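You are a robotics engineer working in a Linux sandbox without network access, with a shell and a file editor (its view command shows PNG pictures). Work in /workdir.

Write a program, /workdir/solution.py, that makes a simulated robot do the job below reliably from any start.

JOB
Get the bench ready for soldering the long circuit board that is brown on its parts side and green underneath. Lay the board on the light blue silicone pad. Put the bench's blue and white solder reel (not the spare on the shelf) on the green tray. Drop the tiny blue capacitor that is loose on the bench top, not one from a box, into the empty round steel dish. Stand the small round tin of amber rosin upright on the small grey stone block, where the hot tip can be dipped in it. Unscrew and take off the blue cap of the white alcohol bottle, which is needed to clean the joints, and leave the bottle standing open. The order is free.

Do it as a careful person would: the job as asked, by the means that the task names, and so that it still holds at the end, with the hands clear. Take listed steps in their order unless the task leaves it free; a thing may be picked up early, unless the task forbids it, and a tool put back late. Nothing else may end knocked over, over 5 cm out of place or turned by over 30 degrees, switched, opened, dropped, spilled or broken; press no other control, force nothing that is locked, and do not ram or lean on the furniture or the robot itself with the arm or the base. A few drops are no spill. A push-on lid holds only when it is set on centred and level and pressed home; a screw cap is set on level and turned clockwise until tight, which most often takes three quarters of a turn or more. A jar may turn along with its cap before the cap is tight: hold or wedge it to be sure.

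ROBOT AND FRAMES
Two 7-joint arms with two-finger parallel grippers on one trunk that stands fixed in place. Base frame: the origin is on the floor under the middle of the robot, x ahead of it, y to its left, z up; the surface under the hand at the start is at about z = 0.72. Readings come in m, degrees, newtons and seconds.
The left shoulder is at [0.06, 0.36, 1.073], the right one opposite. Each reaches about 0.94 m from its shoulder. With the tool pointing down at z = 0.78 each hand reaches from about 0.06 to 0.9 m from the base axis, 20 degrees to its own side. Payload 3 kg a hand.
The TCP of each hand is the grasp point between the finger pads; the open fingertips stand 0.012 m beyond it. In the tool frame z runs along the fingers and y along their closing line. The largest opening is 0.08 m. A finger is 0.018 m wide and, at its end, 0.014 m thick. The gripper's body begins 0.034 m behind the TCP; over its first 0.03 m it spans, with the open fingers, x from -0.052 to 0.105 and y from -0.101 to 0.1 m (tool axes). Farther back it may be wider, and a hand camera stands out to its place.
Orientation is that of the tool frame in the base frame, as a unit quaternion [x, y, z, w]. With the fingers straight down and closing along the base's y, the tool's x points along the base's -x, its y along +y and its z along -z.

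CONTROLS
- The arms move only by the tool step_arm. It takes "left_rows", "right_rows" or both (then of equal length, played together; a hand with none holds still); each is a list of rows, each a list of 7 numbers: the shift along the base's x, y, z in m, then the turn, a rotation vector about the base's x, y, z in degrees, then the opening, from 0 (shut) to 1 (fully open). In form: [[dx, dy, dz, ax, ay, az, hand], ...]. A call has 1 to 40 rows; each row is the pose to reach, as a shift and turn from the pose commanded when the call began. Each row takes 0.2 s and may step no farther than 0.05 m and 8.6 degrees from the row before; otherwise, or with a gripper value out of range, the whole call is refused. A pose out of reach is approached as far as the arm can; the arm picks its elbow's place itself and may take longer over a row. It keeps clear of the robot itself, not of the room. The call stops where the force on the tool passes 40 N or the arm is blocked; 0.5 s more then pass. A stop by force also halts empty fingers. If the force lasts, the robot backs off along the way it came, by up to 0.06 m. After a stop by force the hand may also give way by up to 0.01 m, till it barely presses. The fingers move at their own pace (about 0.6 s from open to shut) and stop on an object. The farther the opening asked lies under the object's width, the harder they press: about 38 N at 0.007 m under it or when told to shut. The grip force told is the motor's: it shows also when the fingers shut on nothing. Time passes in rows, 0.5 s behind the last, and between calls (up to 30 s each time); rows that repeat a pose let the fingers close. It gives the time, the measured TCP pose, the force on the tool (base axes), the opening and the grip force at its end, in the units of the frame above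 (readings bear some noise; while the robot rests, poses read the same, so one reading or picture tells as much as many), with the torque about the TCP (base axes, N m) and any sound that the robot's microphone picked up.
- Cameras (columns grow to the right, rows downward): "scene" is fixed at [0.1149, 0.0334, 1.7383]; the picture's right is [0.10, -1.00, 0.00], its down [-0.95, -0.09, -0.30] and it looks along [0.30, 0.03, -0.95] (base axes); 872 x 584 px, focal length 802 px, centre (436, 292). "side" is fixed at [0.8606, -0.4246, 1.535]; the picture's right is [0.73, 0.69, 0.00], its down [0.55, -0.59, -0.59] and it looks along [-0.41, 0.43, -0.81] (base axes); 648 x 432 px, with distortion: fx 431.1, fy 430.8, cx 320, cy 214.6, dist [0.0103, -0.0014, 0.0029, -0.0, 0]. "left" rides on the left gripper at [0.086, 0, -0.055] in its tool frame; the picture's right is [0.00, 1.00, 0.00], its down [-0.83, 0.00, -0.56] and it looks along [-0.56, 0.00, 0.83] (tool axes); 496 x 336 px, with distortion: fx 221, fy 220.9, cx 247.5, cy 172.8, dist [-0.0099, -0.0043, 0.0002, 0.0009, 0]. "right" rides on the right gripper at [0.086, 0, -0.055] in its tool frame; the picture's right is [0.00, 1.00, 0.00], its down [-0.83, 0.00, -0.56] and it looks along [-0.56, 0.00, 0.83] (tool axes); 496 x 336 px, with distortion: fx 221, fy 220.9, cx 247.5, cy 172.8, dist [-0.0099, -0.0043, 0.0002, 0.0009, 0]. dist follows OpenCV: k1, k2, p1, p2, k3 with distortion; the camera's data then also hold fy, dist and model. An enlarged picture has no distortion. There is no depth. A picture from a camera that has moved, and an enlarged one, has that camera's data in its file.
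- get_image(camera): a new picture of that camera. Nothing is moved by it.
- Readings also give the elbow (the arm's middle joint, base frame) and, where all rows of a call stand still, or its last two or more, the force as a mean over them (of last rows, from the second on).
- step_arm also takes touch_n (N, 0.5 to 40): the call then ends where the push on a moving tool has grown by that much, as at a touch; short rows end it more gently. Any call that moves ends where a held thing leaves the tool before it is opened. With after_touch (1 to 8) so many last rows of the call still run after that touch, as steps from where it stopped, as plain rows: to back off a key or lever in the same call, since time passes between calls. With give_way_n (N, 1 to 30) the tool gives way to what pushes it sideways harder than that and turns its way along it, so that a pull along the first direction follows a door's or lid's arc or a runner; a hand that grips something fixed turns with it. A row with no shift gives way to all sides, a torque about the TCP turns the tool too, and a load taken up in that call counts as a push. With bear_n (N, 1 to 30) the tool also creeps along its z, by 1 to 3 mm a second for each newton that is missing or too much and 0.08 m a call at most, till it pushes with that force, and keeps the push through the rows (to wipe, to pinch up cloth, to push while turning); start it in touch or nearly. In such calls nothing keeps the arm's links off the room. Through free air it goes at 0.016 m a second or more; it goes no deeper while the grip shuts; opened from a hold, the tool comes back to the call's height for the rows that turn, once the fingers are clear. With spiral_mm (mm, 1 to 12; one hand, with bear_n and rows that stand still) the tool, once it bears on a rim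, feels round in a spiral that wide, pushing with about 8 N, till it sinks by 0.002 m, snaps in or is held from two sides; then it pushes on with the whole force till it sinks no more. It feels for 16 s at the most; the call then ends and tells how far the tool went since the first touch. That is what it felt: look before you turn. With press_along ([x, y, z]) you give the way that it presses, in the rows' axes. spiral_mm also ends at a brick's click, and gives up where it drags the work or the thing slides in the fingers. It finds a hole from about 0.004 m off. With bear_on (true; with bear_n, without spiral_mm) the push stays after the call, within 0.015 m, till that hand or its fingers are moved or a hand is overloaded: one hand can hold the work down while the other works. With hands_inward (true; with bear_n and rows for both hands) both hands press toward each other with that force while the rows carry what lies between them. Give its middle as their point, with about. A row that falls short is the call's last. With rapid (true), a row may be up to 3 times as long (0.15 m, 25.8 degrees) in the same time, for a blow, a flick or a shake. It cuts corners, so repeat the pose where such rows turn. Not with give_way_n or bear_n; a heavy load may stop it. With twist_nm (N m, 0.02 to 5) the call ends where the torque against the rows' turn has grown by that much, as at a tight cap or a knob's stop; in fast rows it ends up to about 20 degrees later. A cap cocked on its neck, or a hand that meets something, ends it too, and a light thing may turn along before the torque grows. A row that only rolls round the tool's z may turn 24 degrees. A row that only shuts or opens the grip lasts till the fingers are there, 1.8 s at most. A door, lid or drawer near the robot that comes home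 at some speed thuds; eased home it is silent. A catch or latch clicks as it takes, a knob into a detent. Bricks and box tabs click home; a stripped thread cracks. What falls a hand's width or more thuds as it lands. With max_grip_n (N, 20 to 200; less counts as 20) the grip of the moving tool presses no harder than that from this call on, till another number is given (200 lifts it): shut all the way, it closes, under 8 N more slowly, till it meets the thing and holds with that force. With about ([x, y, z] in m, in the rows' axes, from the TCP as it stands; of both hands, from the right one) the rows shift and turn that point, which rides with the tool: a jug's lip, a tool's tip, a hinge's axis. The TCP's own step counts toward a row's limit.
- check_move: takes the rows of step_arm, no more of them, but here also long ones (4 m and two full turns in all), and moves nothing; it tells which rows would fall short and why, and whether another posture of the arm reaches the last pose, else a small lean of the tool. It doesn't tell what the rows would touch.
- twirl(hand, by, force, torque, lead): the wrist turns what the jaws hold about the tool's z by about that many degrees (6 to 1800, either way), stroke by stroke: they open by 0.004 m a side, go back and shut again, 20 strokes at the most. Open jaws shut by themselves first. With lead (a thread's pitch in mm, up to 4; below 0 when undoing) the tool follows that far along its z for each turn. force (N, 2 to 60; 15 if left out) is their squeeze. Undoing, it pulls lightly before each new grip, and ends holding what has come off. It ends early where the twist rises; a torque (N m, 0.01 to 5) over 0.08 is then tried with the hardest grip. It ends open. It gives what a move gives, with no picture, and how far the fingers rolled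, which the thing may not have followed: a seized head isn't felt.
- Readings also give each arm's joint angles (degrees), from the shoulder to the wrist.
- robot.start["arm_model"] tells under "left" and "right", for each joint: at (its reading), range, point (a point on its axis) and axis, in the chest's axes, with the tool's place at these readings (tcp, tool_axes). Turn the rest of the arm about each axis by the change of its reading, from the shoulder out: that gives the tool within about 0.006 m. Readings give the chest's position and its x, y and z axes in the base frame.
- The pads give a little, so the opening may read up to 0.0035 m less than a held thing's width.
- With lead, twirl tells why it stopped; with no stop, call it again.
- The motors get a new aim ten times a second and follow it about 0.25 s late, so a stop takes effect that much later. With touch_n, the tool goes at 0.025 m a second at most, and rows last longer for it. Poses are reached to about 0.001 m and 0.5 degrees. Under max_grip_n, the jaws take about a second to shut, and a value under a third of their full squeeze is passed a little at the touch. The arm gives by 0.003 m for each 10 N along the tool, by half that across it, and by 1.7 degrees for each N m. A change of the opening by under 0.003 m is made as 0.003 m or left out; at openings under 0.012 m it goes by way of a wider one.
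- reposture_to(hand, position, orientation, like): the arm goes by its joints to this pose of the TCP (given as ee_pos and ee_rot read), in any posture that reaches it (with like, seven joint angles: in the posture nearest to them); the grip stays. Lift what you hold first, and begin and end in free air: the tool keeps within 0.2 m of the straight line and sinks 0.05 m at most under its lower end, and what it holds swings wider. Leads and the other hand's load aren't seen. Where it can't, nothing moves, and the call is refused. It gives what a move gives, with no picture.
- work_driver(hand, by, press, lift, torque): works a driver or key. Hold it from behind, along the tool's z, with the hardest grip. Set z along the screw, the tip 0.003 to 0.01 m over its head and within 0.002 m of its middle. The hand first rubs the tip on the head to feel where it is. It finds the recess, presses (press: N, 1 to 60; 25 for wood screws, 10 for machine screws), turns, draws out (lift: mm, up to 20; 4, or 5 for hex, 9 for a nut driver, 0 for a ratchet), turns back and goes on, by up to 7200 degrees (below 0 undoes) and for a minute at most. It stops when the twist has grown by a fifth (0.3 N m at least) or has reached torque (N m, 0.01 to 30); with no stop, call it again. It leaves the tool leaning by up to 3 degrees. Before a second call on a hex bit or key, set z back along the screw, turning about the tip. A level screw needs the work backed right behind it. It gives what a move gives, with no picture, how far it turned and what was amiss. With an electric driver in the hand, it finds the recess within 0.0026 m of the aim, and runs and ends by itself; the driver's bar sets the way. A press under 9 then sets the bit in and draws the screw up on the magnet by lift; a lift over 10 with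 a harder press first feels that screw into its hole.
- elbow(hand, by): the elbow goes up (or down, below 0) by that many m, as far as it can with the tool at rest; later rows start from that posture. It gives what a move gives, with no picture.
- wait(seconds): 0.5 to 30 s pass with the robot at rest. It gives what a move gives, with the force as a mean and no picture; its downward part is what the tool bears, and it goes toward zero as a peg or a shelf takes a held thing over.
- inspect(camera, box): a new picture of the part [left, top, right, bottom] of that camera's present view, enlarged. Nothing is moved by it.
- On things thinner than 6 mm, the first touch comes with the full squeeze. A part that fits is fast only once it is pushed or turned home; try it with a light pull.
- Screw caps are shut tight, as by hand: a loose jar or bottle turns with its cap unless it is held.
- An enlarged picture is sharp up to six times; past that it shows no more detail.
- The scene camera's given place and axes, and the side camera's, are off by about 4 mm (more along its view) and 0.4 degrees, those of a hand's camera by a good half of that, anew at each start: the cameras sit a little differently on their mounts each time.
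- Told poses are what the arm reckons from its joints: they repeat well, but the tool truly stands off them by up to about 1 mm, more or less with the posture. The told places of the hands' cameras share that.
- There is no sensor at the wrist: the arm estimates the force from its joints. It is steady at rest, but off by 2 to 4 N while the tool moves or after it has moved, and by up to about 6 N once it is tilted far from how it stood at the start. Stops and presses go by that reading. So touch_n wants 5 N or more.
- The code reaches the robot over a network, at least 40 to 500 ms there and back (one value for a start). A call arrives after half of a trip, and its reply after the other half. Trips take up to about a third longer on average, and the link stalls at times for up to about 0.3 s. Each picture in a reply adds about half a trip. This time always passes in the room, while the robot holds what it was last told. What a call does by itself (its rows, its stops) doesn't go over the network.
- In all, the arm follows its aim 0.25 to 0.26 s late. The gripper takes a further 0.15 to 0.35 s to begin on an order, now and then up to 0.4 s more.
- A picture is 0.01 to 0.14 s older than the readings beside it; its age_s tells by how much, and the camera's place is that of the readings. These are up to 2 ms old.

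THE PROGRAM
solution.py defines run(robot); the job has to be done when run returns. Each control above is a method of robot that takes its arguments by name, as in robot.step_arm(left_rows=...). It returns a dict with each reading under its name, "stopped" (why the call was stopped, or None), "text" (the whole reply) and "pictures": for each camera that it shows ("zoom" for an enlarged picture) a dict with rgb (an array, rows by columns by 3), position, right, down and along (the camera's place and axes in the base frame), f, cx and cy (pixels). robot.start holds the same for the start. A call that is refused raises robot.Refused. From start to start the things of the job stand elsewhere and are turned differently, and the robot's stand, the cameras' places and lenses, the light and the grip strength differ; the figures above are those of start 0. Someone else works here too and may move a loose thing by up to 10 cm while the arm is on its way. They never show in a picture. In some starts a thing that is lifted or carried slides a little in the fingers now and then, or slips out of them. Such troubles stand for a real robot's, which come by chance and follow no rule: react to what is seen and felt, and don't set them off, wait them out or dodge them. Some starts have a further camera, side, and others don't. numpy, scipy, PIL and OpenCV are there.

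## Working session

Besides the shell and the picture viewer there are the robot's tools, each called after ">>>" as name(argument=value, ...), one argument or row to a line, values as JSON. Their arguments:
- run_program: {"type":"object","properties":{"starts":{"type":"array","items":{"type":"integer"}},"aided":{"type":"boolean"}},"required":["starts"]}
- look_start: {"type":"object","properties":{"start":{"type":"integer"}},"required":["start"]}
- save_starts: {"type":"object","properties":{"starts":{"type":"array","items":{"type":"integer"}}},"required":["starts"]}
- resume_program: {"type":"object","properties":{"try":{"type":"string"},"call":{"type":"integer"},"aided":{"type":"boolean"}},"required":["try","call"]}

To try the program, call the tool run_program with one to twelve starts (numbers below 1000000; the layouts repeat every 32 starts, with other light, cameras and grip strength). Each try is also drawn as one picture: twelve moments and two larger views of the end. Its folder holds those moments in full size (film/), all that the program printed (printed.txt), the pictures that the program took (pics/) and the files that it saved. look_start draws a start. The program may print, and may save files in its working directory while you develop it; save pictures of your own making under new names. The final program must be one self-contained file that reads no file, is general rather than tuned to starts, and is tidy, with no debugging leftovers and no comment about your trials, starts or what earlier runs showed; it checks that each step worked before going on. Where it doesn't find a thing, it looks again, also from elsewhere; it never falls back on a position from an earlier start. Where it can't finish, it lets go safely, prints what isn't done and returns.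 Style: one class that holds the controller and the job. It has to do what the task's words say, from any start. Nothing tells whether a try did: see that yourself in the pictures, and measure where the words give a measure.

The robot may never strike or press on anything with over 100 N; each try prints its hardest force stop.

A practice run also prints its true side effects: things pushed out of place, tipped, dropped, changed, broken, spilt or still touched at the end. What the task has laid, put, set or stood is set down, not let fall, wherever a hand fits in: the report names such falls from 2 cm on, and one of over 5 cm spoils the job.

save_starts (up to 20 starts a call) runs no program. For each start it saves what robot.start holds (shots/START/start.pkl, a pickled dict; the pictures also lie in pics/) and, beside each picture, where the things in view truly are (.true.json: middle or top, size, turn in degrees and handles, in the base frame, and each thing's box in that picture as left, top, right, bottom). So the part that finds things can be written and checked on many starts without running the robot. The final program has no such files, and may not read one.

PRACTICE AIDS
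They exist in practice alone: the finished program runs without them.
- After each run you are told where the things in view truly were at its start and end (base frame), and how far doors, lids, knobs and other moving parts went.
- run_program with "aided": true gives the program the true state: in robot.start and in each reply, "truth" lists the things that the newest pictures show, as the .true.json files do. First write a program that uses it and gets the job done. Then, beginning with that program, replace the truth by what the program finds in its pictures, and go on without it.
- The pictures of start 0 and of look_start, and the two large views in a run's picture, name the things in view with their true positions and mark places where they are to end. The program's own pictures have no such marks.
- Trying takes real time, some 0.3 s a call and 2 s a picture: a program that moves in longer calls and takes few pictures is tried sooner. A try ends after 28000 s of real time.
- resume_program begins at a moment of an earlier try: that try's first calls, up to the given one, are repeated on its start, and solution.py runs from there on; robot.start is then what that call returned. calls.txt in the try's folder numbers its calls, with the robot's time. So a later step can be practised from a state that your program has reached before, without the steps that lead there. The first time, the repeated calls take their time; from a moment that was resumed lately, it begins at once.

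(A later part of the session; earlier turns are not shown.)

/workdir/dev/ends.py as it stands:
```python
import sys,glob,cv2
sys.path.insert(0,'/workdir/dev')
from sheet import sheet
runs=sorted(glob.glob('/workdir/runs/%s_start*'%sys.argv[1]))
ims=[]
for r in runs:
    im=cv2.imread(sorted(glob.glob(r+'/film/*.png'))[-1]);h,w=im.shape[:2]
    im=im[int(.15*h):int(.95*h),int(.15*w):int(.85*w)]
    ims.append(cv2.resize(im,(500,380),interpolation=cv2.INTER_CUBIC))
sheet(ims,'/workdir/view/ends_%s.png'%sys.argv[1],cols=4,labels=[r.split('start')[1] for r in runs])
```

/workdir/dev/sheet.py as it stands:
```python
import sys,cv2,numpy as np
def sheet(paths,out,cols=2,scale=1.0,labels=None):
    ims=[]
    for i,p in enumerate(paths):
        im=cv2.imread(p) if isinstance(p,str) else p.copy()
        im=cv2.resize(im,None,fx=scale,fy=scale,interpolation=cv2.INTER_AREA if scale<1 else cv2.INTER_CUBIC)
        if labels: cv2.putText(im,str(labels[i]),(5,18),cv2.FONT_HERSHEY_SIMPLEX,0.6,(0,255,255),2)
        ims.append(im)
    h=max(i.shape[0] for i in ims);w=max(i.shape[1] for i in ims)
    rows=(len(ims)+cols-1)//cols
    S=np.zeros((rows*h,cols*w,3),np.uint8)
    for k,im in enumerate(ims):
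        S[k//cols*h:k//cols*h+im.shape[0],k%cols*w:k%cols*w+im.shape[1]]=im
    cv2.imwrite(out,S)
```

>>> run_program(
  starts=[256,257,258,259,260,261,262,263,264,265,266,283],
)

```text
start 256: the program ran to its end; ended at 390 s after 198 calls; force stops 0; side effects: none; picture: runs/038_start256/film.png
truly, at the start (base frame, m): green control board middle [0.382, 0.1, 0.728], turned 72.0 degrees; blue silicone heat pad middle [0.454, -0.119, 0.724], turned 45.0 degrees; solder reel middle [0.542, -0.064, 0.73], turned -92.0 degrees; green tray top [0.478, -0.275, 0.722], turned 6.0 degrees; new blue capacitor middle [0.509, 0.138, 0.726], turned 145.0 degrees; steel dish middle [0.436, 0.375, 0.736], turned -1.0 degrees; rosin tin middle [0.557, 0.128, 0.732], turned -54.0 degrees; grey abrasive block middle [0.73, -0.205, 0.727], turned 145.0 degrees; alcohol bottle middle [0.502, 0.012, 0.781], turned 179.0 degrees; alcohol bottle cap middle [0.502, 0.012, 0.838], turned 179.0 degrees; bulged capacitor middle [0.399, 0.132, 0.728], turned 72.0 degrees; gun trigger middle [0.701, 0.225, 0.746], slid to -0.0 (shut 0.0, open 0.005); soldering gun cord middle [0.709, -0.291, 0.725]; soldering gun middle [0.713, 0.214, 0.746], turned 84.0 degrees; red test probe middle [0.647, 0.319, 0.725], turned -93.0 degrees; black test probe middle [0.627, 0.337, 0.725], turned -100.0 degrees
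truly, at the end (base frame, m): green control board middle [0.453, -0.12, 0.736], turned 134.0 degrees; blue silicone heat pad middle [0.454, -0.119, 0.724], turned 45.0 degrees; solder reel middle [0.474, -0.286, 0.732], turned -120.0 degrees; green tray top [0.478, -0.275, 0.722], turned 6.0 degrees; new blue capacitor middle [0.436, 0.372, 0.73], turned 178.0 degrees; steel dish middle [0.436, 0.375, 0.736], turned -1.0 degrees; rosin tin middle [0.73, -0.205, 0.746], turned -83.0 degrees; grey abrasive block middle [0.73, -0.205, 0.727], turned 145.0 degrees; alcohol bottle middle [0.503, 0.014, 0.781], turned 177.0 degrees
truly, parts that move: gun trigger slides from 0 (shut) to 5 (open) mm: -0 at the start, -0 to -0 on the way, -0 at the end; right crocodile clip turns from 0 (shut) to 24 (open) degrees: -0 at the start, -0 to -0 on the way, -0 at the end; right clip arm turns from 0 (shut) to 60 (open) degrees: -0 at the start, -0 to -0 on the way, -0 at the end; long-nose pliers handle turns from 0 (shut) to 38 (open) degrees: -0 at the start, -0 to -0 on the way, -0 at the end
The bench is ready.

start 257: the program ran to its end; ended at 405 s after 198 calls; force stops 0; side effects: none; picture: runs/038_start257/film.png
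truly, at the start (base frame, m): green control board middle [0.411, 0.23, 0.728], turned 26.0 degrees; blue silicone heat pad middle [0.353, -0.049, 0.724], turned 103.0 degrees; solder reel middle [0.452, -0.137, 0.73], turned -178.0 degrees; green tray top [0.428, -0.246, 0.722], turned 2.0 degrees; new blue capacitor middle [0.563, 0.414, 0.726], turned -123.0 degrees; steel dish middle [0.451, 0.391, 0.736], turned 171.0 degrees; rosin tin middle [0.621, -0.033, 0.732], turned 0.0 degrees; grey abrasive block middle [0.746, -0.362, 0.727], turned 169.0 degrees; alcohol bottle middle [0.499, 0.058, 0.781], turned 161.0 degrees; alcohol bottle cap middle [0.499, 0.058, 0.838], turned 161.0 degrees; gun trigger middle [0.68, 0.239, 0.746], slid to -0.0 (shut 0.0, open 0.005); bulged capacitor middle [0.446, 0.241, 0.728], turned 26.0 degrees; red test probe middle [0.632, 0.337, 0.725], turned -97.0 degrees; black test probe middle [0.613, 0.356, 0.725], turned -104.0 degrees; soldering gun cord middle [0.658, -0.276, 0.725]; soldering gun middle [0.692, 0.228, 0.746], turned 81.0 degrees
truly, at the end (base frame, m): green control board middle [0.352, -0.049, 0.736], turned 12.0 degrees; blue silicone heat pad middle [0.353, -0.049, 0.724], turned 103.0 degrees; solder reel middle [0.418, -0.243, 0.732], turned 154.0 degrees; green tray top [0.428, -0.246, 0.722], turned 2.0 degrees; new blue capacitor middle [0.45, 0.391, 0.73], turned -128.0 degrees; steel dish middle [0.451, 0.391, 0.736], turned 171.0 degrees; rosin tin middle [0.747, -0.363, 0.746], turned -30.0 degrees; grey abrasive block middle [0.747, -0.363, 0.727], turned 169.0 degrees; alcohol bottle middle [0.499, 0.057, 0.781], turned 161.0 degrees
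truly, parts that move: gun trigger slides from 0 (shut) to 5 (open) mm: -0 at the start, -0 to -0 on the way, -0 at the end; right crocodile clip turns from 0 (shut) to 24 (open) degrees: -0 at the start, -0 to -0 on the way, -0 at the end; right clip arm turns from 0 (shut) to 60 (open) degrees: -0 at the start, -0 to -0 on the way, -0 at the end; tweezers leg turns from 0 (shut) to 3 (open) degrees: -0 at the start, -0 to -0 on the way, -0 at the end; red socket switch turns from -12 (shut) to 12 (open) degrees: 12 at the start, 12 to 12 on the way, 12 at the end; desk fan vanes turns from 0 (shut) to 180 (open) degrees: 0 at the start, 0 to 0 on the way, 0 at the end
The bench is ready.

start 258: the program ran to its end; ended at 388 s after 196 calls; force stops 0; side effects: none; picture: runs/038_start258/film.png
truly, at the start (base frame, m): green control board middle [0.417, 0.162, 0.728], turned -170.0 degrees; blue silicone heat pad middle [0.415, 0.03, 0.724], turned -106.0 degrees; solder reel middle [0.542, -0.067, 0.73], turned 170.0 degrees; green tray top [0.482, -0.245, 0.722], turned 2.0 degrees; new blue capacitor middle [0.37, 0.272, 0.726], turned 19.0 degrees; steel dish middle [0.488, 0.365, 0.736], turned -52.0 degrees; rosin tin middle [0.555, -0.138, 0.732], turned 178.0 degrees; grey abrasive block middle [0.671, -0.194, 0.727], turned 38.0 degrees; alcohol bottle middle [0.454, -0.114, 0.781], turned -1.0 degrees; alcohol bottle cap middle [0.454, -0.114, 0.838], turned -1.0 degrees; green tray middle [0.482, -0.245, 0.727], turned 2.0 degrees; bulged capacitor middle [0.381, 0.162, 0.728], turned -170.0 degrees; soldering gun cord middle [0.712, -0.275, 0.725]; gun trigger middle [0.735, 0.241, 0.746], slid to -0.0 (shut 0.0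, open 0.005); black test probe middle [0.668, 0.358, 0.725], turned -104.0 degrees; red test probe middle [0.687, 0.338, 0.725], turned -97.0 degrees
truly, at the end (base frame, m): green control board middle [0.416, 0.03, 0.736], turned 165.0 degrees; blue silicone heat pad middle [0.415, 0.03, 0.724], turned -106.0 degrees; solder reel middle [0.475, -0.236, 0.732], turned 134.0 degrees; green tray top [0.482, -0.245, 0.722], turned 2.0 degrees; new blue capacitor middle [0.489, 0.365, 0.73], turned 34.0 degrees; steel dish middle [0.488, 0.365, 0.736], turned -52.0 degrees; rosin tin middle [0.671, -0.193, 0.746], turned -137.0 degrees; grey abrasive block middle [0.671, -0.194, 0.727], turned 38.0 degrees; alcohol bottle middle [0.455, -0.112, 0.781], turned 6.0 degrees
truly, parts that move: gun trigger slides from 0 (shut) to 5 (open) mm: -0 at the start, -0 to -0 on the way, -0 at the end; tweezers leg turns from 0 (shut) to 3 (open) degrees: -0 at the start, -0 to -0 on the way, -0 at the end; red socket switch turns from -12 (shut) to 12 (open) degrees: 12 at the start, 12 to 12 on the way, 12 at the end
The bench is ready.

start 259: the program ran to its end; ended at 393 s after 208 calls; force stops 0; side effects: none; picture: runs/038_start259/film.png
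truly, at the start (base frame, m): green control board middle [0.496, 0.125, 0.728], turned -107.0 degrees; blue silicone heat pad middle [0.403, -0.067, 0.724], turned -122.0 degrees; solder reel middle [0.584, -0.062, 0.73], turned -120.0 degrees; green tray top [0.498, -0.199, 0.722], turned 6.0 degrees; new blue capacitor middle [0.641, 0.495, 0.726], turned -113.0 degrees; steel dish middle [0.425, 0.44, 0.736], turned 118.0 degrees; rosin tin middle [0.776, 0.024, 0.732], turned -3.0 degrees; grey abrasive block middle [0.622, -0.249, 0.727], turned 93.0 degrees; alcohol bottle middle [0.37, 0.228, 0.781], turned 151.0 degrees; alcohol bottle cap middle [0.37, 0.228, 0.838], turned 151.0 degrees; soldering gun cord middle [0.73, -0.213, 0.725]; black test probe middle [0.641, 0.415, 0.725], turned -100.0 degrees; red test probe middle [0.661, 0.397, 0.725], turned -93.0 degrees; green tray middle [0.498, -0.199, 0.727], turned 6.0 degrees; gun trigger middle [0.716, 0.303, 0.746], slid to -0.0 (shut 0.0, open 0.005); cleaning brush middle [0.8, -0.341, 0.727], turned -96.0 degrees
truly, at the end (base frame, m): green control board middle [0.404, -0.066, 0.736], turned 163.0 degrees; blue silicone heat pad middle [0.403, -0.068, 0.724], turned -122.0 degrees; solder reel middle [0.492, -0.205, 0.732], turned -137.0 degrees; green tray top [0.498, -0.199, 0.722], turned 6.0 degrees; new blue capacitor middle [0.424, 0.438, 0.73], turned -143.0 degrees; steel dish middle [0.425, 0.44, 0.736], turned 118.0 degrees; rosin tin middle [0.62, -0.247, 0.746], turned -3.0 degrees; grey abrasive block middle [0.622, -0.249, 0.727], turned 93.0 degrees; alcohol bottle middle [0.369, 0.228, 0.781], turned 149.0 degrees
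truly, parts that move: gun trigger slides from 0 (shut) to 5 (open) mm: -0 at the start, -0 to -0 on the way, -0 at the end; tweezers leg turns from 0 (shut) to 3 (open) degrees: -0 at the start, -0 to -0 on the way, -0 at the end; red socket switch turns from -12 (shut) to 12 (open) degrees: 12 at the start, 12 to 12 on the way, 12 at the end
The bench is ready.

start 260: the program ran to its end; ended at 342 s after 203 calls; force stops 0; side effects: none; picture: runs/038_start260/film.png
truly, at the start (base frame, m): green control board middle [0.341, 0.11, 0.728], turned -154.0 degrees; blue silicone heat pad middle [0.354, -0.164, 0.724], turned -150.0 degrees; solder reel middle [0.458, -0.195, 0.73], turned 74.0 degrees; green tray top [0.406, -0.32, 0.722], turned 2.0 degrees; new blue capacitor middle [0.389, 0.304, 0.726], turned -3.0 degrees; steel dish middle [0.319, 0.278, 0.736], turned -85.0 degrees; rosin tin middle [0.689, -0.027, 0.732], turned 95.0 degrees; grey abrasive block middle [0.79, -0.29, 0.727], turned -111.0 degrees; alcohol bottle middle [0.475, -0.105, 0.781], turned -122.0 degrees; alcohol bottle cap middle [0.475, -0.105, 0.838], turned -122.0 degrees; green tray middle [0.406, -0.32, 0.727], turned 2.0 degrees; gun trigger middle [0.659, 0.165, 0.746], slid to -0.0 (shut 0.0, open 0.005); soldering gun middle [0.67, 0.154, 0.746], turned 80.0 degrees; soldering gun cord middle [0.636, -0.35, 0.725]; red test probe middle [0.611, 0.263, 0.725], turned -97.0 degrees; black test probe middle [0.592, 0.282, 0.725], turned -104.0 degrees
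truly, at the end (base frame, m): green control board middle [0.352, -0.161, 0.736], turned 150.0 degrees; blue silicone heat pad middle [0.354, -0.164, 0.724], turned -150.0 degrees; solder reel middle [0.404, -0.308, 0.732], turned 94.0 degrees; green tray top [0.406, -0.32, 0.722], turned 2.0 degrees; new blue capacitor middle [0.32, 0.279, 0.73], turned -3.0 degrees; steel dish middle [0.319, 0.279, 0.736], turned -85.0 degrees; rosin tin middle [0.789, -0.288, 0.746], turned 50.0 degrees; grey abrasive block middle [0.79, -0.29, 0.727], turned -111.0 degrees; alcohol bottle middle [0.472, -0.103, 0.781], turned -121.0 degrees
truly, parts that move: gun trigger slides from 0 (shut) to 5 (open) mm: -0 at the start, -0 to -0 on the way, -0 at the end; right crocodile clip turns from 0 (shut) to 24 (open) degrees: -0 at the start, -0 to -0 on the way, -0 at the end; right clip arm turns from 0 (shut) to 60 (open) degrees: -0 at the start, -0 to -0 on the way, -0 at the end; stand lens turns from 0 (shut) to 70 (open) degrees: 0 at the start, 0 to 0 on the way, 0 at the end; left crocodile clip turns from 0 (shut) to 24 (open) degrees: -0 at the start, -0 to -0 on the way, -0 at the end; tweezers leg turns from 0 (shut) to 3 (open) degrees: -0 at the start, -0 to -0 on the way, -0 at the end; red socket switch turns from -12 (shut) to 12 (open) degrees: 12 at the start, 12 to 12 on the way, 12 at the end
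The bench is ready.

start 261: the program ran to its end; ended at 381 s after 205 calls; force stops 0; side effects: none; picture: runs/038_start261/film.png
truly, at the start (base frame, m): green control board middle [0.468, 0.202, 0.728], turned -85.0 degrees; blue silicone heat pad middle [0.396, -0.018, 0.724], turned -171.0 degrees; solder reel middle [0.505, 0.05, 0.73], turned -72.0 degrees; green tray top [0.483, -0.219, 0.722], turned 5.0 degrees; new blue capacitor middle [0.41, 0.331, 0.726], turned 160.0 degrees; steel dish middle [0.49, 0.358, 0.736], turned 113.0 degrees; rosin tin middle [0.77, 0.089, 0.732], turned -124.0 degrees; grey abrasive block middle [0.687, -0.148, 0.727], turned -126.0 degrees; alcohol bottle middle [0.37, 0.161, 0.781], turned -100.0 degrees; alcohol bottle cap middle [0.37, 0.161, 0.838], turned -100.0 degrees; black test probe middle [0.64, 0.392, 0.725], turned -101.0 degrees; red test probe middle [0.66, 0.373, 0.725], turned -94.0 degrees; green tray middle [0.483, -0.219, 0.727], turned 5.0 degrees; gun trigger middle [0.713, 0.278, 0.746], slid to -0.0 (shut 0.0, open 0.005); bulged capacitor middle [0.465, 0.165, 0.728], turned -85.0 degrees; soldering gun middle [0.724, 0.268, 0.746], turned 83.0 degrees
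truly, at the end (base frame, m): green control board middle [0.398, -0.018, 0.736], turned -81.0 degrees; blue silicone heat pad middle [0.396, -0.018, 0.724], turned -171.0 degrees; solder reel middle [0.487, -0.23, 0.732], turned -87.0 degrees; green tray top [0.483, -0.219, 0.722], turned 5.0 degrees; new blue capacitor middle [0.49, 0.357, 0.73], turned 160.0 degrees; steel dish middle [0.49, 0.358, 0.736], turned 113.0 degrees; rosin tin middle [0.688, -0.15, 0.746], turned -169.0 degrees; grey abrasive block middle [0.687, -0.148, 0.727], turned -126.0 degrees; alcohol bottle middle [0.37, 0.161, 0.781], turned -99.0 degrees
truly, parts that move: gun trigger slides from 0 (shut) to 5 (open) mm: -0 at the start, -0 to -0 on the way, -0 at the end; tweezers leg turns from 0 (shut) to 3 (open) degrees: -0 at the start, -0 to -0 on the way, -0 at the end
The bench is ready.

start 262: the program ran to its end; ended at 398 s after 195 calls; force stops 0; side effects: none; picture: runs/038_start262/film.png
truly, at the start (base frame, m): green control board middle [0.441, 0.184, 0.728], turned -146.0 degrees; blue silicone heat pad middle [0.353, 0.046, 0.724], turned 113.0 degrees; solder reel middle [0.374, -0.103, 0.73], turned -149.0 degrees; green tray top [0.447, -0.279, 0.722], turned 3.0 degrees; new blue capacitor middle [0.54, 0.444, 0.726], turned -82.0 degrees; steel dish middle [0.367, 0.388, 0.736], turned -95.0 degrees; rosin tin middle [0.481, -0.149, 0.732], turned -65.0 degrees; grey abrasive block middle [0.685, -0.292, 0.727], turned -77.0 degrees; alcohol bottle middle [0.497, 0.007, 0.781], turned -174.0 degrees; bulged capacitor middle [0.408, 0.169, 0.728], turned -146.0 degrees; alcohol bottle cap middle [0.497, 0.007, 0.838],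 turned -174.0 degrees; black test probe middle [0.622, 0.327, 0.725], turned -103.0 degrees; red test probe middle [0.641, 0.307, 0.725], turned -96.0 degrees; gun trigger middle [0.691, 0.211, 0.746], slid to -0.0 (shut 0.0, open 0.005); soldering gun cord middle [0.677, -0.305, 0.725]; soldering gun middle [0.702, 0.2, 0.746], turned 82.0 degrees
truly, at the end (base frame, m): green control board middle [0.352, 0.046, 0.736], turned -158.0 degrees; blue silicone heat pad middle [0.352, 0.046, 0.724], turned 113.0 degrees; solder reel middle [0.44, -0.286, 0.732], turned -132.0 degrees; green tray top [0.447, -0.279, 0.722], turned 3.0 degrees; new blue capacitor middle [0.368, 0.387, 0.73], turned -126.0 degrees; steel dish middle [0.367, 0.388, 0.736], turned -95.0 degrees; rosin tin middle [0.686, -0.292, 0.746], turned -80.0 degrees; grey abrasive block middle [0.685, -0.292, 0.727], turned -77.0 degrees; alcohol bottle middle [0.498, 0.007, 0.781], turned -175.0 degrees
truly, parts that move: gun trigger slides from 0 (shut) to 5 (open) mm: -0 at the start, -0 to -0 on the way, -0 at the end; right crocodile clip turns from 0 (shut) to 24 (open) degrees: -0 at the start, -0 to -0 on the way, -0 at the end; right clip arm turns from 0 (shut) to 60 (open) degrees: -0 at the start, -0 to -0 on the way, -0 at the end; long-nose pliers handle turns from 0 (shut) to 38 (open) degrees: -0 at the start, -0 to -0 on the way, -0 at the end; small pliers handle turns from 0 (shut) to 38 (open) degrees: -0 at the start, -0 to -0 on the way, -0 at the end; red socket switch turns from -12 (shut) to 12 (open) degrees: 12 at the start, 12 to 12 on the way, 12 at the end
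The bench is ready.

start 263: the program ran to its end; ended at 351 s after 199 calls; force stops 0; side effects: none; picture: runs/038_start263/film.png
truly, at the start (base frame, m): green control board middle [0.457, 0.102, 0.728], turned -42.0 degrees; blue silicone heat pad middle [0.393, -0.049, 0.724], turned -170.0 degrees; solder reel middle [0.513, -0.224, 0.73], turned 129.0 degrees; green tray top [0.452, -0.341, 0.722], turned -2.0 degrees; new blue capacitor middle [0.619, 0.221, 0.726], turned -44.0 degrees; steel dish middle [0.514, 0.265, 0.736], turned 43.0 degrees; rosin tin middle [0.585, 0.055, 0.732], turned 66.0 degrees; grey abrasive block middle [0.679, -0.362, 0.727], turned -45.0 degrees; alcohol bottle middle [0.523, -0.132, 0.781], turned 146.0 degrees; alcohol bottle cap middle [0.523, -0.132, 0.838], turned 146.0 degrees; green tray middle [0.452, -0.341, 0.727], turned -2.0 degrees; gun trigger middle [0.739, 0.126, 0.746], slid to -0.0 (shut 0.0, open 0.005); soldering gun cord middle [0.68, -0.387, 0.725]; red test probe middle [0.697, 0.227, 0.725], turned -101.0 degrees; black test probe middle [0.68, 0.247, 0.725], turned -108.0 degrees; soldering gun middle [0.749, 0.114, 0.746], turned 77.0 degrees
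truly, at the end (base frame, m): green control board middle [0.392, -0.047, 0.736], turned -80.0 degrees; blue silicone heat pad middle [0.393, -0.049, 0.724], turned -170.0 degrees; solder reel middle [0.447, -0.331, 0.732], turned 122.0 degrees; green tray top [0.452, -0.341, 0.722], turned -2.0 degrees; new blue capacitor middle [0.513, 0.264, 0.73], turned -46.0 degrees; steel dish middle [0.514, 0.265, 0.736], turned 43.0 degrees; rosin tin middle [0.679, -0.363, 0.746], turned 20.0 degrees; grey abrasive block middle [0.679, -0.362, 0.727], turned -45.0 degrees; alcohol bottle middle [0.524, -0.132, 0.781], turned 146.0 degrees
truly, parts that move: gun trigger slides from 0 (shut) to 5 (open) mm: -0 at the start, -0 to -0 on the way, -0 at the end; right crocodile clip turns from 0 (shut) to 24 (open) degrees: -0 at the start, -0 to -0 on the way, -0 at the end; red socket switch turns from -12 (shut) to 12 (open) degrees: 12 at the start, 12 to 12 on the way, 12 at the end; long-nose pliers handle turns from 0 (shut) to 38 (open) degrees: -0 at the start, -0 to -0 on the way, -0 at the end; small pliers handle turns from 0 (shut) to 38 (open) degrees: -0 at the start, -0 to -0 on the way, -0 at the end; tweezers leg turns from 0 (shut) to 3 (open) degrees: -0 at the start, -0 to -0 on the way, -0 at the end
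The bench is ready.

start 264: the program ran to its end; ended at 337 s after 196 calls; force stops 0; side effects: none; picture: runs/038_start264/film.png
truly, at the start (base frame, m): green control board middle [0.431, 0.196, 0.728], turned -59.0 degrees; blue silicone heat pad middle [0.422, -0.054, 0.724], turned -101.0 degrees; solder reel middle [0.464, -0.165, 0.73], turned 7.0 degrees; green tray top [0.485, -0.265, 0.722], turned 2.0 degrees; new blue capacitor middle [0.501, 0.38, 0.726], turned 25.0 degrees; steel dish middle [0.421, 0.357, 0.736], turned -133.0 degrees; rosin tin middle [0.582, -0.135, 0.732], turned -67.0 degrees; grey abrasive block middle [0.615, -0.236, 0.727], turned 47.0 degrees; alcohol bottle middle [0.383, 0.049, 0.781], turned -160.0 degrees; alcohol bottle cap middle [0.383, 0.049, 0.838], turned -160.0 degrees; bulged capacitor middle [0.444, 0.162, 0.728], turned -59.0 degrees; gun trigger middle [0.738, 0.22, 0.746], slid to -0.0 (shut 0.0, open 0.005); green tray middle [0.485, -0.265, 0.727], turned 2.0 degrees; black test probe middle [0.672, 0.336, 0.725], turned -104.0 degrees; red test probe middle [0.69, 0.317, 0.725], turned -97.0 degrees; soldering gun middle [0.75, 0.209, 0.746], turned 80.0 degrees
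truly, at the end (base frame, m): green control board middle [0.424, -0.054, 0.736], turned -27.0 degrees; blue silicone heat pad middle [0.422, -0.054, 0.724], turned -101.0 degrees; solder reel middle [0.49, -0.255, 0.732], turned 64.0 degrees; green tray top [0.484, -0.27, 0.722], turned 1.0 degrees; new blue capacitor middle [0.423, 0.357, 0.73], turned 34.0 degrees; steel dish middle [0.421, 0.357, 0.736], turned -133.0 degrees; rosin tin middle [0.614, -0.236, 0.746], turned -82.0 degrees; grey abrasive block middle [0.615, -0.236, 0.727], turned 47.0 degrees; alcohol bottle middle [0.381, 0.048, 0.781], turned -159.0 degrees
truly, parts that move: gun trigger slides from 0 (shut) to 5 (open) mm: -0 at the start, -0 to -0 on the way, -0 at the end; right crocodile clip turns from 0 (shut) to 24 (open) degrees: -0 at the start, -0 to -0 on the way, -0 at the end; long-nose pliers handle turns from 0 (shut) to 38 (open) degrees: -0 at the start, -0 to -0 on the way, -0 at the end; red socket switch turns from -12 (shut) to 12 (open) degrees: 12 at the start, 12 to 12 on the way, 12 at the end
The bench is ready.

start 265: the program ran to its end; ended at 366 s after 193 calls; force stops 0; side effects: none; picture: runs/038_start265/film.png
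truly, at the start (base frame, m): green control board middle [0.49, 0.151, 0.728], turned 175.0 degrees; blue silicone heat pad middle [0.568, -0.178, 0.724], turned -164.0 degrees; solder reel middle [0.578, 0.012, 0.73], turned 172.0 degrees; green tray top [0.465, -0.336, 0.722], turned -3.0 degrees; new blue capacitor middle [0.772, 0.266, 0.726], turned -98.0 degrees; steel dish middle [0.538, 0.237, 0.736], turned -14.0 degrees; rosin tin middle [0.826, -0.261, 0.732], turned -41.0 degrees; grey abrasive block middle [0.777, -0.198, 0.727], turned 91.0 degrees; alcohol bottle middle [0.418, 0.017, 0.781], turned -75.0 degrees; alcohol bottle cap middle [0.418, 0.017, 0.838], turned -75.0 degrees; soldering gun cord middle [0.691, -0.387, 0.725]; green tray middle [0.465, -0.336, 0.727], turned -3.0 degrees; bulged capacitor middle [0.455, 0.16, 0.728], turned 175.0 degrees; gun trigger middle [0.761, 0.125, 0.746], slid to -0.0 (shut 0.0, open 0.005); black test probe middle [0.705, 0.247, 0.725], turned -109.0 degrees; red test probe middle [0.722, 0.226, 0.725], turned -102.0 degrees
truly, at the end (base frame, m): green control board middle [0.569, -0.18, 0.736], turned 105.0 degrees; blue silicone heat pad middle [0.567, -0.178, 0.724], turned -164.0 degrees; solder reel middle [0.46, -0.327, 0.732], turned 118.0 degrees; green tray top [0.465, -0.336, 0.722], turned -3.0 degrees; new blue capacitor middle [0.537, 0.236, 0.73], turned -92.0 degrees; steel dish middle [0.538, 0.237, 0.736], turned -14.0 degrees; rosin tin middle [0.777, -0.197, 0.746], turned -42.0 degrees; grey abrasive block middle [0.777, -0.198, 0.727], turned 91.0 degrees; alcohol bottle middle [0.419, 0.017, 0.781], turned -74.0 degrees
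truly, parts that move: gun trigger slides from 0 (shut) to 5 (open) mm: -0 at the start, -0 to -0 on the way, -0 at the end; tweezers leg turns from 0 (shut) to 3 (open) degrees: -0 at the start, -0 to -0 on the way, -0 at the end
The bench is ready.

start 266: the program ran to its end; ended at 371 s after 195 calls; force stops 0; side effects: none; picture: runs/038_start266/film.png
truly, at the start (base frame, m): green control board middle [0.4, 0.294, 0.728], turned 103.0 degrees; blue silicone heat pad middle [0.433, -0.16, 0.724], turned 117.0 degrees; solder reel middle [0.54, -0.124, 0.73], turned -59.0 degrees; green tray top [0.461, -0.31, 0.722], turned 5.0 degrees; new blue capacitor middle [0.403, 0.137, 0.726], turned 80.0 degrees; steel dish middle [0.486, 0.105, 0.736], turned -172.0 degrees; rosin tin middle [0.822, -0.247, 0.732], turned 154.0 degrees; grey abrasive block middle [0.75, -0.018, 0.727], turned -164.0 degrees; alcohol bottle middle [0.444, -0.001, 0.781], turned -168.0 degrees; green tray middle [0.461, -0.31, 0.727], turned 5.0 degrees; alcohol bottle cap middle [0.444, -0.001, 0.838], turned -168.0 degrees; soldering gun cord middle [0.692, -0.329, 0.725]; gun trigger middle [0.69, 0.187, 0.746], slid to -0.0 (shut 0.0, open 0.005); red test probe middle [0.637, 0.282, 0.725], turned -94.0 degrees; soldering gun middle [0.702, 0.176, 0.746], turned 83.0 degrees; black test probe middle [0.618, 0.3, 0.725], turned -101.0 degrees
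truly, at the end (base frame, m): green control board middle [0.434, -0.159, 0.736], turned 26.0 degrees; blue silicone heat pad middle [0.433, -0.16, 0.724], turned 117.0 degrees; solder reel middle [0.463, -0.321, 0.732], turned -76.0 degrees; green tray top [0.461, -0.31, 0.722], turned 5.0 degrees; new blue capacitor middle [0.485, 0.106, 0.73], turned 83.0 degrees; steel dish middle [0.486, 0.106, 0.736], turned -172.0 degrees; rosin tin middle [0.748, -0.019, 0.746], turned -177.0 degrees; grey abrasive block middle [0.75, -0.018, 0.727], turned -164.0 degrees; alcohol bottle middle [0.443, -0.002, 0.781], turned -168.0 degrees
truly, parts that move: gun trigger slides from 0 (shut) to 5 (open) mm: -0 at the start, -0 to -0 on the way, -0 at the end; right crocodile clip turns from 0 (shut) to 24 (open) degrees: -0 at the start, -0 to -0 on the way, -0 at the end; right clip arm turns from 0 (shut) to 60 (open) degrees: -0 at the start, -0 to -0 on the way, -0 at the end; stand lens turns from 0 (shut) to 70 (open) degrees: 0 at the start, 0 to 0 on the way, 0 at the end; red socket switch turns from -12 (shut) to 12 (open) degrees: 12 at the start, 12 to 12 on the way, 12 at the end; tweezers leg turns from 0 (shut) to 3 (open) degrees: -0 at the start, -0 to -0 on the way, -0 at the end
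The bench is ready.

start 283: the program ran to its end; ended at 490 s after 278 calls; force stops 0; side effects: none; picture: runs/038_start283/film.png
truly, at the start (base frame, m): green control board middle [0.487, 0.099, 0.728], turned -101.0 degrees; blue silicone heat pad middle [0.417, -0.15, 0.724], turned -98.0 degrees; solder reel middle [0.516, -0.214, 0.73], turned -50.0 degrees; green tray top [0.45, -0.328, 0.722], turned -6.0 degrees; new blue capacitor middle [0.435, 0.206, 0.726], turned 87.0 degrees; steel dish middle [0.474, 0.311, 0.736], turned 38.0 degrees; rosin tin middle [0.602, -0.24, 0.732], turned -73.0 degrees; grey abrasive block middle [0.704, -0.41, 0.727], turned -57.0 degrees; alcohol bottle middle [0.483, -0.06, 0.781], turned 127.0 degrees; alcohol bottle cap middle [0.483, -0.06, 0.838], turned 127.0 degrees; green tray middle [0.45, -0.328, 0.727], turned -6.0 degrees; bulged capacitor middle [0.475, 0.064, 0.728], turned -101.0 degrees; gun trigger middle [0.772, 0.115, 0.746], slid to -0.0 (shut 0.0, open 0.005); soldering gun cord middle [0.673, -0.391, 0.725]; soldering gun middle [0.781, 0.103, 0.746], turned 72.0 degrees; red test probe middle [0.738, 0.218, 0.725], turned -105.0 degrees
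truly, at the end (base frame, m): green control board middle [0.419, -0.15, 0.736], turned -7.0 degrees; blue silicone heat pad middle [0.418, -0.151, 0.724], turned -98.0 degrees; solder reel middle [0.458, -0.337, 0.732], turned -56.0 degrees; green tray top [0.45, -0.328, 0.722], turned -6.0 degrees; new blue capacitor middle [0.474, 0.311, 0.73], turned 102.0 degrees; steel dish middle [0.474, 0.311, 0.736], turned 38.0 degrees; rosin tin middle [0.703, -0.408, 0.746], turned -90.0 degrees; grey abrasive block middle [0.705, -0.41, 0.727], turned -57.0 degrees; alcohol bottle middle [0.482, -0.06, 0.781], turned 127.0 degrees
truly, parts that move: gun trigger slides from 0 (shut) to 5 (open) mm: -0 at the start, -0 to -0 on the way, -0 at the end; red socket switch turns from -12 (shut) to 12 (open) degrees: 12 at the start, 12 to 12 on the way, 12 at the end
The bench is ready.
```

```bash
cd /workdir; python dev/ends.py 038
```

```text
(no output)
```

View /workdir/view/ends_038.png

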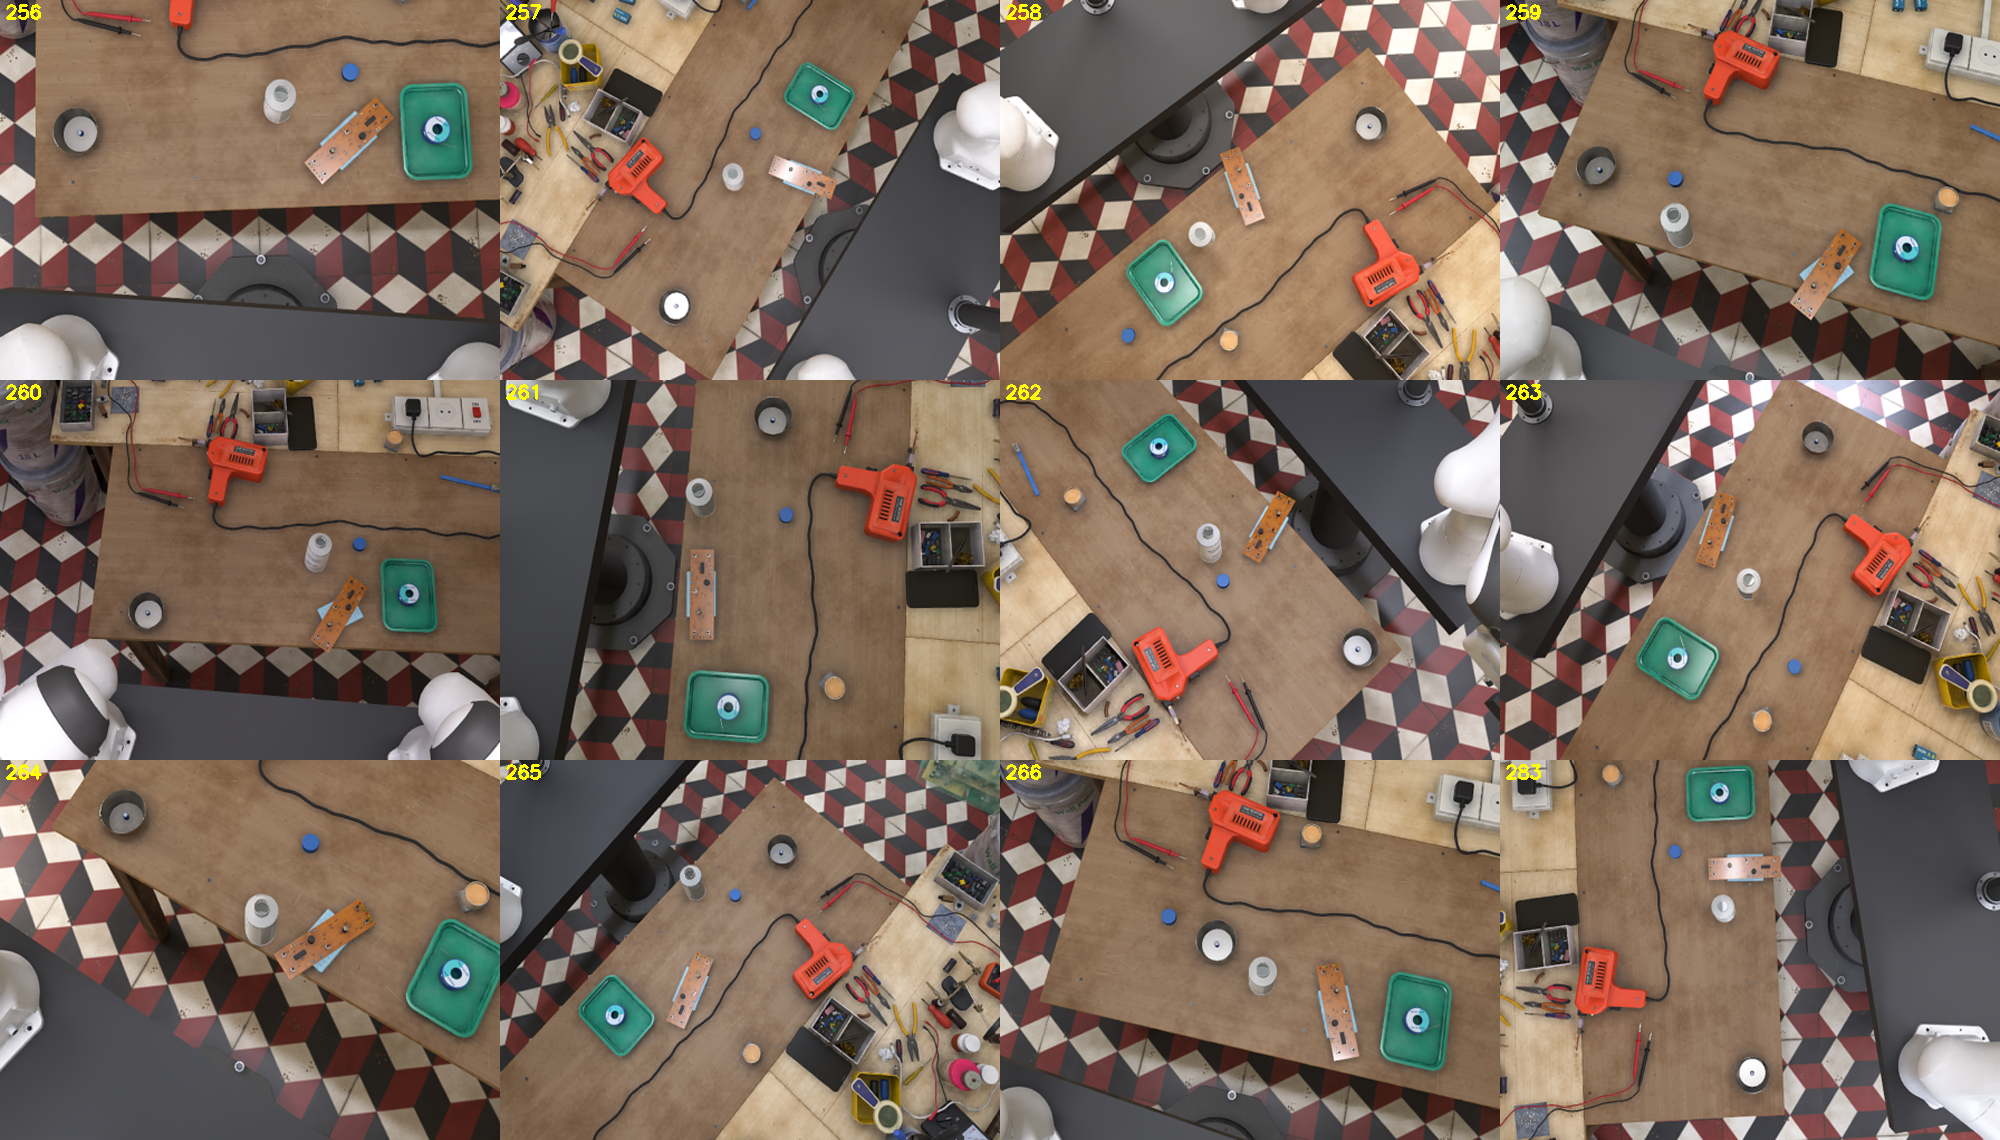

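```bash
cd /workdir; cat dev/cc; ls runs/038_start283; ls runs/038_start283/pics | head -5; ls runs/038_start283/pics | wc -l; dev/cc runs/038_start283 26 215; echo; dev/cc runs/038_start264 26 100
```

```text
#!/usr/bin/env python3
import sys
L=[l.split() for l in open(sys.argv[1]+'/calls.txt')]
a,b=int(sys.argv[2]),int(sys.argv[3]);p=0;o=[]
for l in L:
    n,t=int(l[0]),float(l[1])
    if a<=n<=b:o.append('%d%s%.1f'%(n,{'step_arm':':','inspect':'I','reposture_to':'R','wait':'W'}.get(l[3],l[3]),t-p))
    p=t
print(' '.join(o))
calls.txt
film
film.png
pics
printed.txt
solution.py
000_left.json
000_left.png
000_right.json
000_right.png
000_scene.json
224
26I0.2 27R20.8 28:1.9 29I0.2 30:2.4 31I0.2 32:3.1 33I0.2 34:4.2 35I0.1 36:1.9 37:1.4 38W1.7 39:2.1 40R3.4 41I0.1 42I0.3 43R3.1 44I0.2 45I0.3 46R2.1 47I0.1 48I0.3 49R2.2 50I0.2 51I0.2 52R3.9 53R2.3 54I0.2 55I0.2 56R3.2 57I0.1 58I0.3 59R2.1 60I0.2 61I0.2 62R2.3 63I0.2 64I0.2 65R13.5 66R3.5 67:1.8 68I0.2 69:2.4 70I0.2 71:3.1 72I0.2 73:3.9 74I0.2 75:1.8 76:1.7 77:2.5 78I0.2 79:2.0 80:1.3 81:2.5 82:1.7 83:1.5 84:1.2 85I0.2 86:5.8 87R3.6 88R3.1 89:1.8 90I0.2 91:2.5 92I0.2 93:3.5 94I0.2 95:5.3 96:2.0 97I0.2 98:3.8 99:1.7 100:3.9 101W1.7 102:2.0 103R2.0 104I0.1 105I0.3 106R3.3 107I0.1 108I0.3 109R2.2 110I0.2 111I0.3 112R2.3 113I0.1 114I0.3 115R3.9 116R2.3 117I0.2 118I0.2 119R3.2 120I0.2 121I0.3 122R2.0 123I0.2 124I0.3 125R2.2 126I0.2 127I0.3 128R14.3 129:1.9 130I0.1 131:2.5 132I0.2 133:3.2 134I0.1 135:4.0 136I0.1 137:1.8 138:1.7 139:2.4 140I0.2 141:1.9 142:1.4 143:1.5 144:2.4 145:1.7 146:1.4 147:1.3 148I0.2 149:5.3 150R2.2 151R2.7 152:1.9 153I0.1 154I0.4 155:2.4 156I0.2 157:3.1 158I0.2 159:4.0 160I0.2 161:1.8 162:1.7 163:2.4 164I0.4 165:1.7 166:1.0 167:2.0 168:2.7 169:1.7 170:1.4 171:1.3 172I0.2 173:3.3 174R2.9 175:1.9 176I0.1 177I0.4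 178I0.2 179I0.3 180:2.5 181I0.2 182:3.5 183I0.3 184:5.4 185:2.5 186I0.1 187I0.4 188I0.3 189I0.2 190:3.8 191:1.7 192:5.2 193:3.1 194:1.4 195:1.0 196:2.8 197:1.0 198:1.5 199:1.5 200:1.2 201I0.2 202:2.6 203R3.7 204:1.4 205I0.2 206I0.4 207I0.3 208:6.2 209R3.5 210:1.4 211I0.2 212I0.3 213:3.3 214:1.7 215I0.2

26I0.2 27R22.4 28:1.8 29I0.1 30:2.2 31I0.1 32:3.0 33I0.1 34:3.8 35I0.1 36:1.7 37:1.6 38:2.1 39:1.0 40:2.5 41:1.6 42:1.4 43:1.2 44I0.0 45:5.8 46R2.3 47:2.0 48I0.1 49I0.1 50:2.4 51I0.1 52:3.4 53I0.1 54:5.1 55:2.4 56I0.1 57I0.2 58:3.9 59:1.6 60:5.0 61:1.0 62:1.0 63:2.3 64:1.0 65:1.4 66:1.4 67:1.2 68I0.1 69:5.3 70R2.9 71R2.1 72:1.8 73I0.0 74:2.4 75I0.0 76:3.1 77I0.1 78:4.0 79I0.1 80I0.2 81I0.1 82I0.1 83:1.7 84:1.6 85:1.9 86I0.0 87:1.5 88:1.0 89:1.9 90:2.6 91:1.6 92:1.3 93:1.2 94I0.1 95:3.4 96R2.5 97R2.9 98:1.8 99I0.1 100:3.1
```

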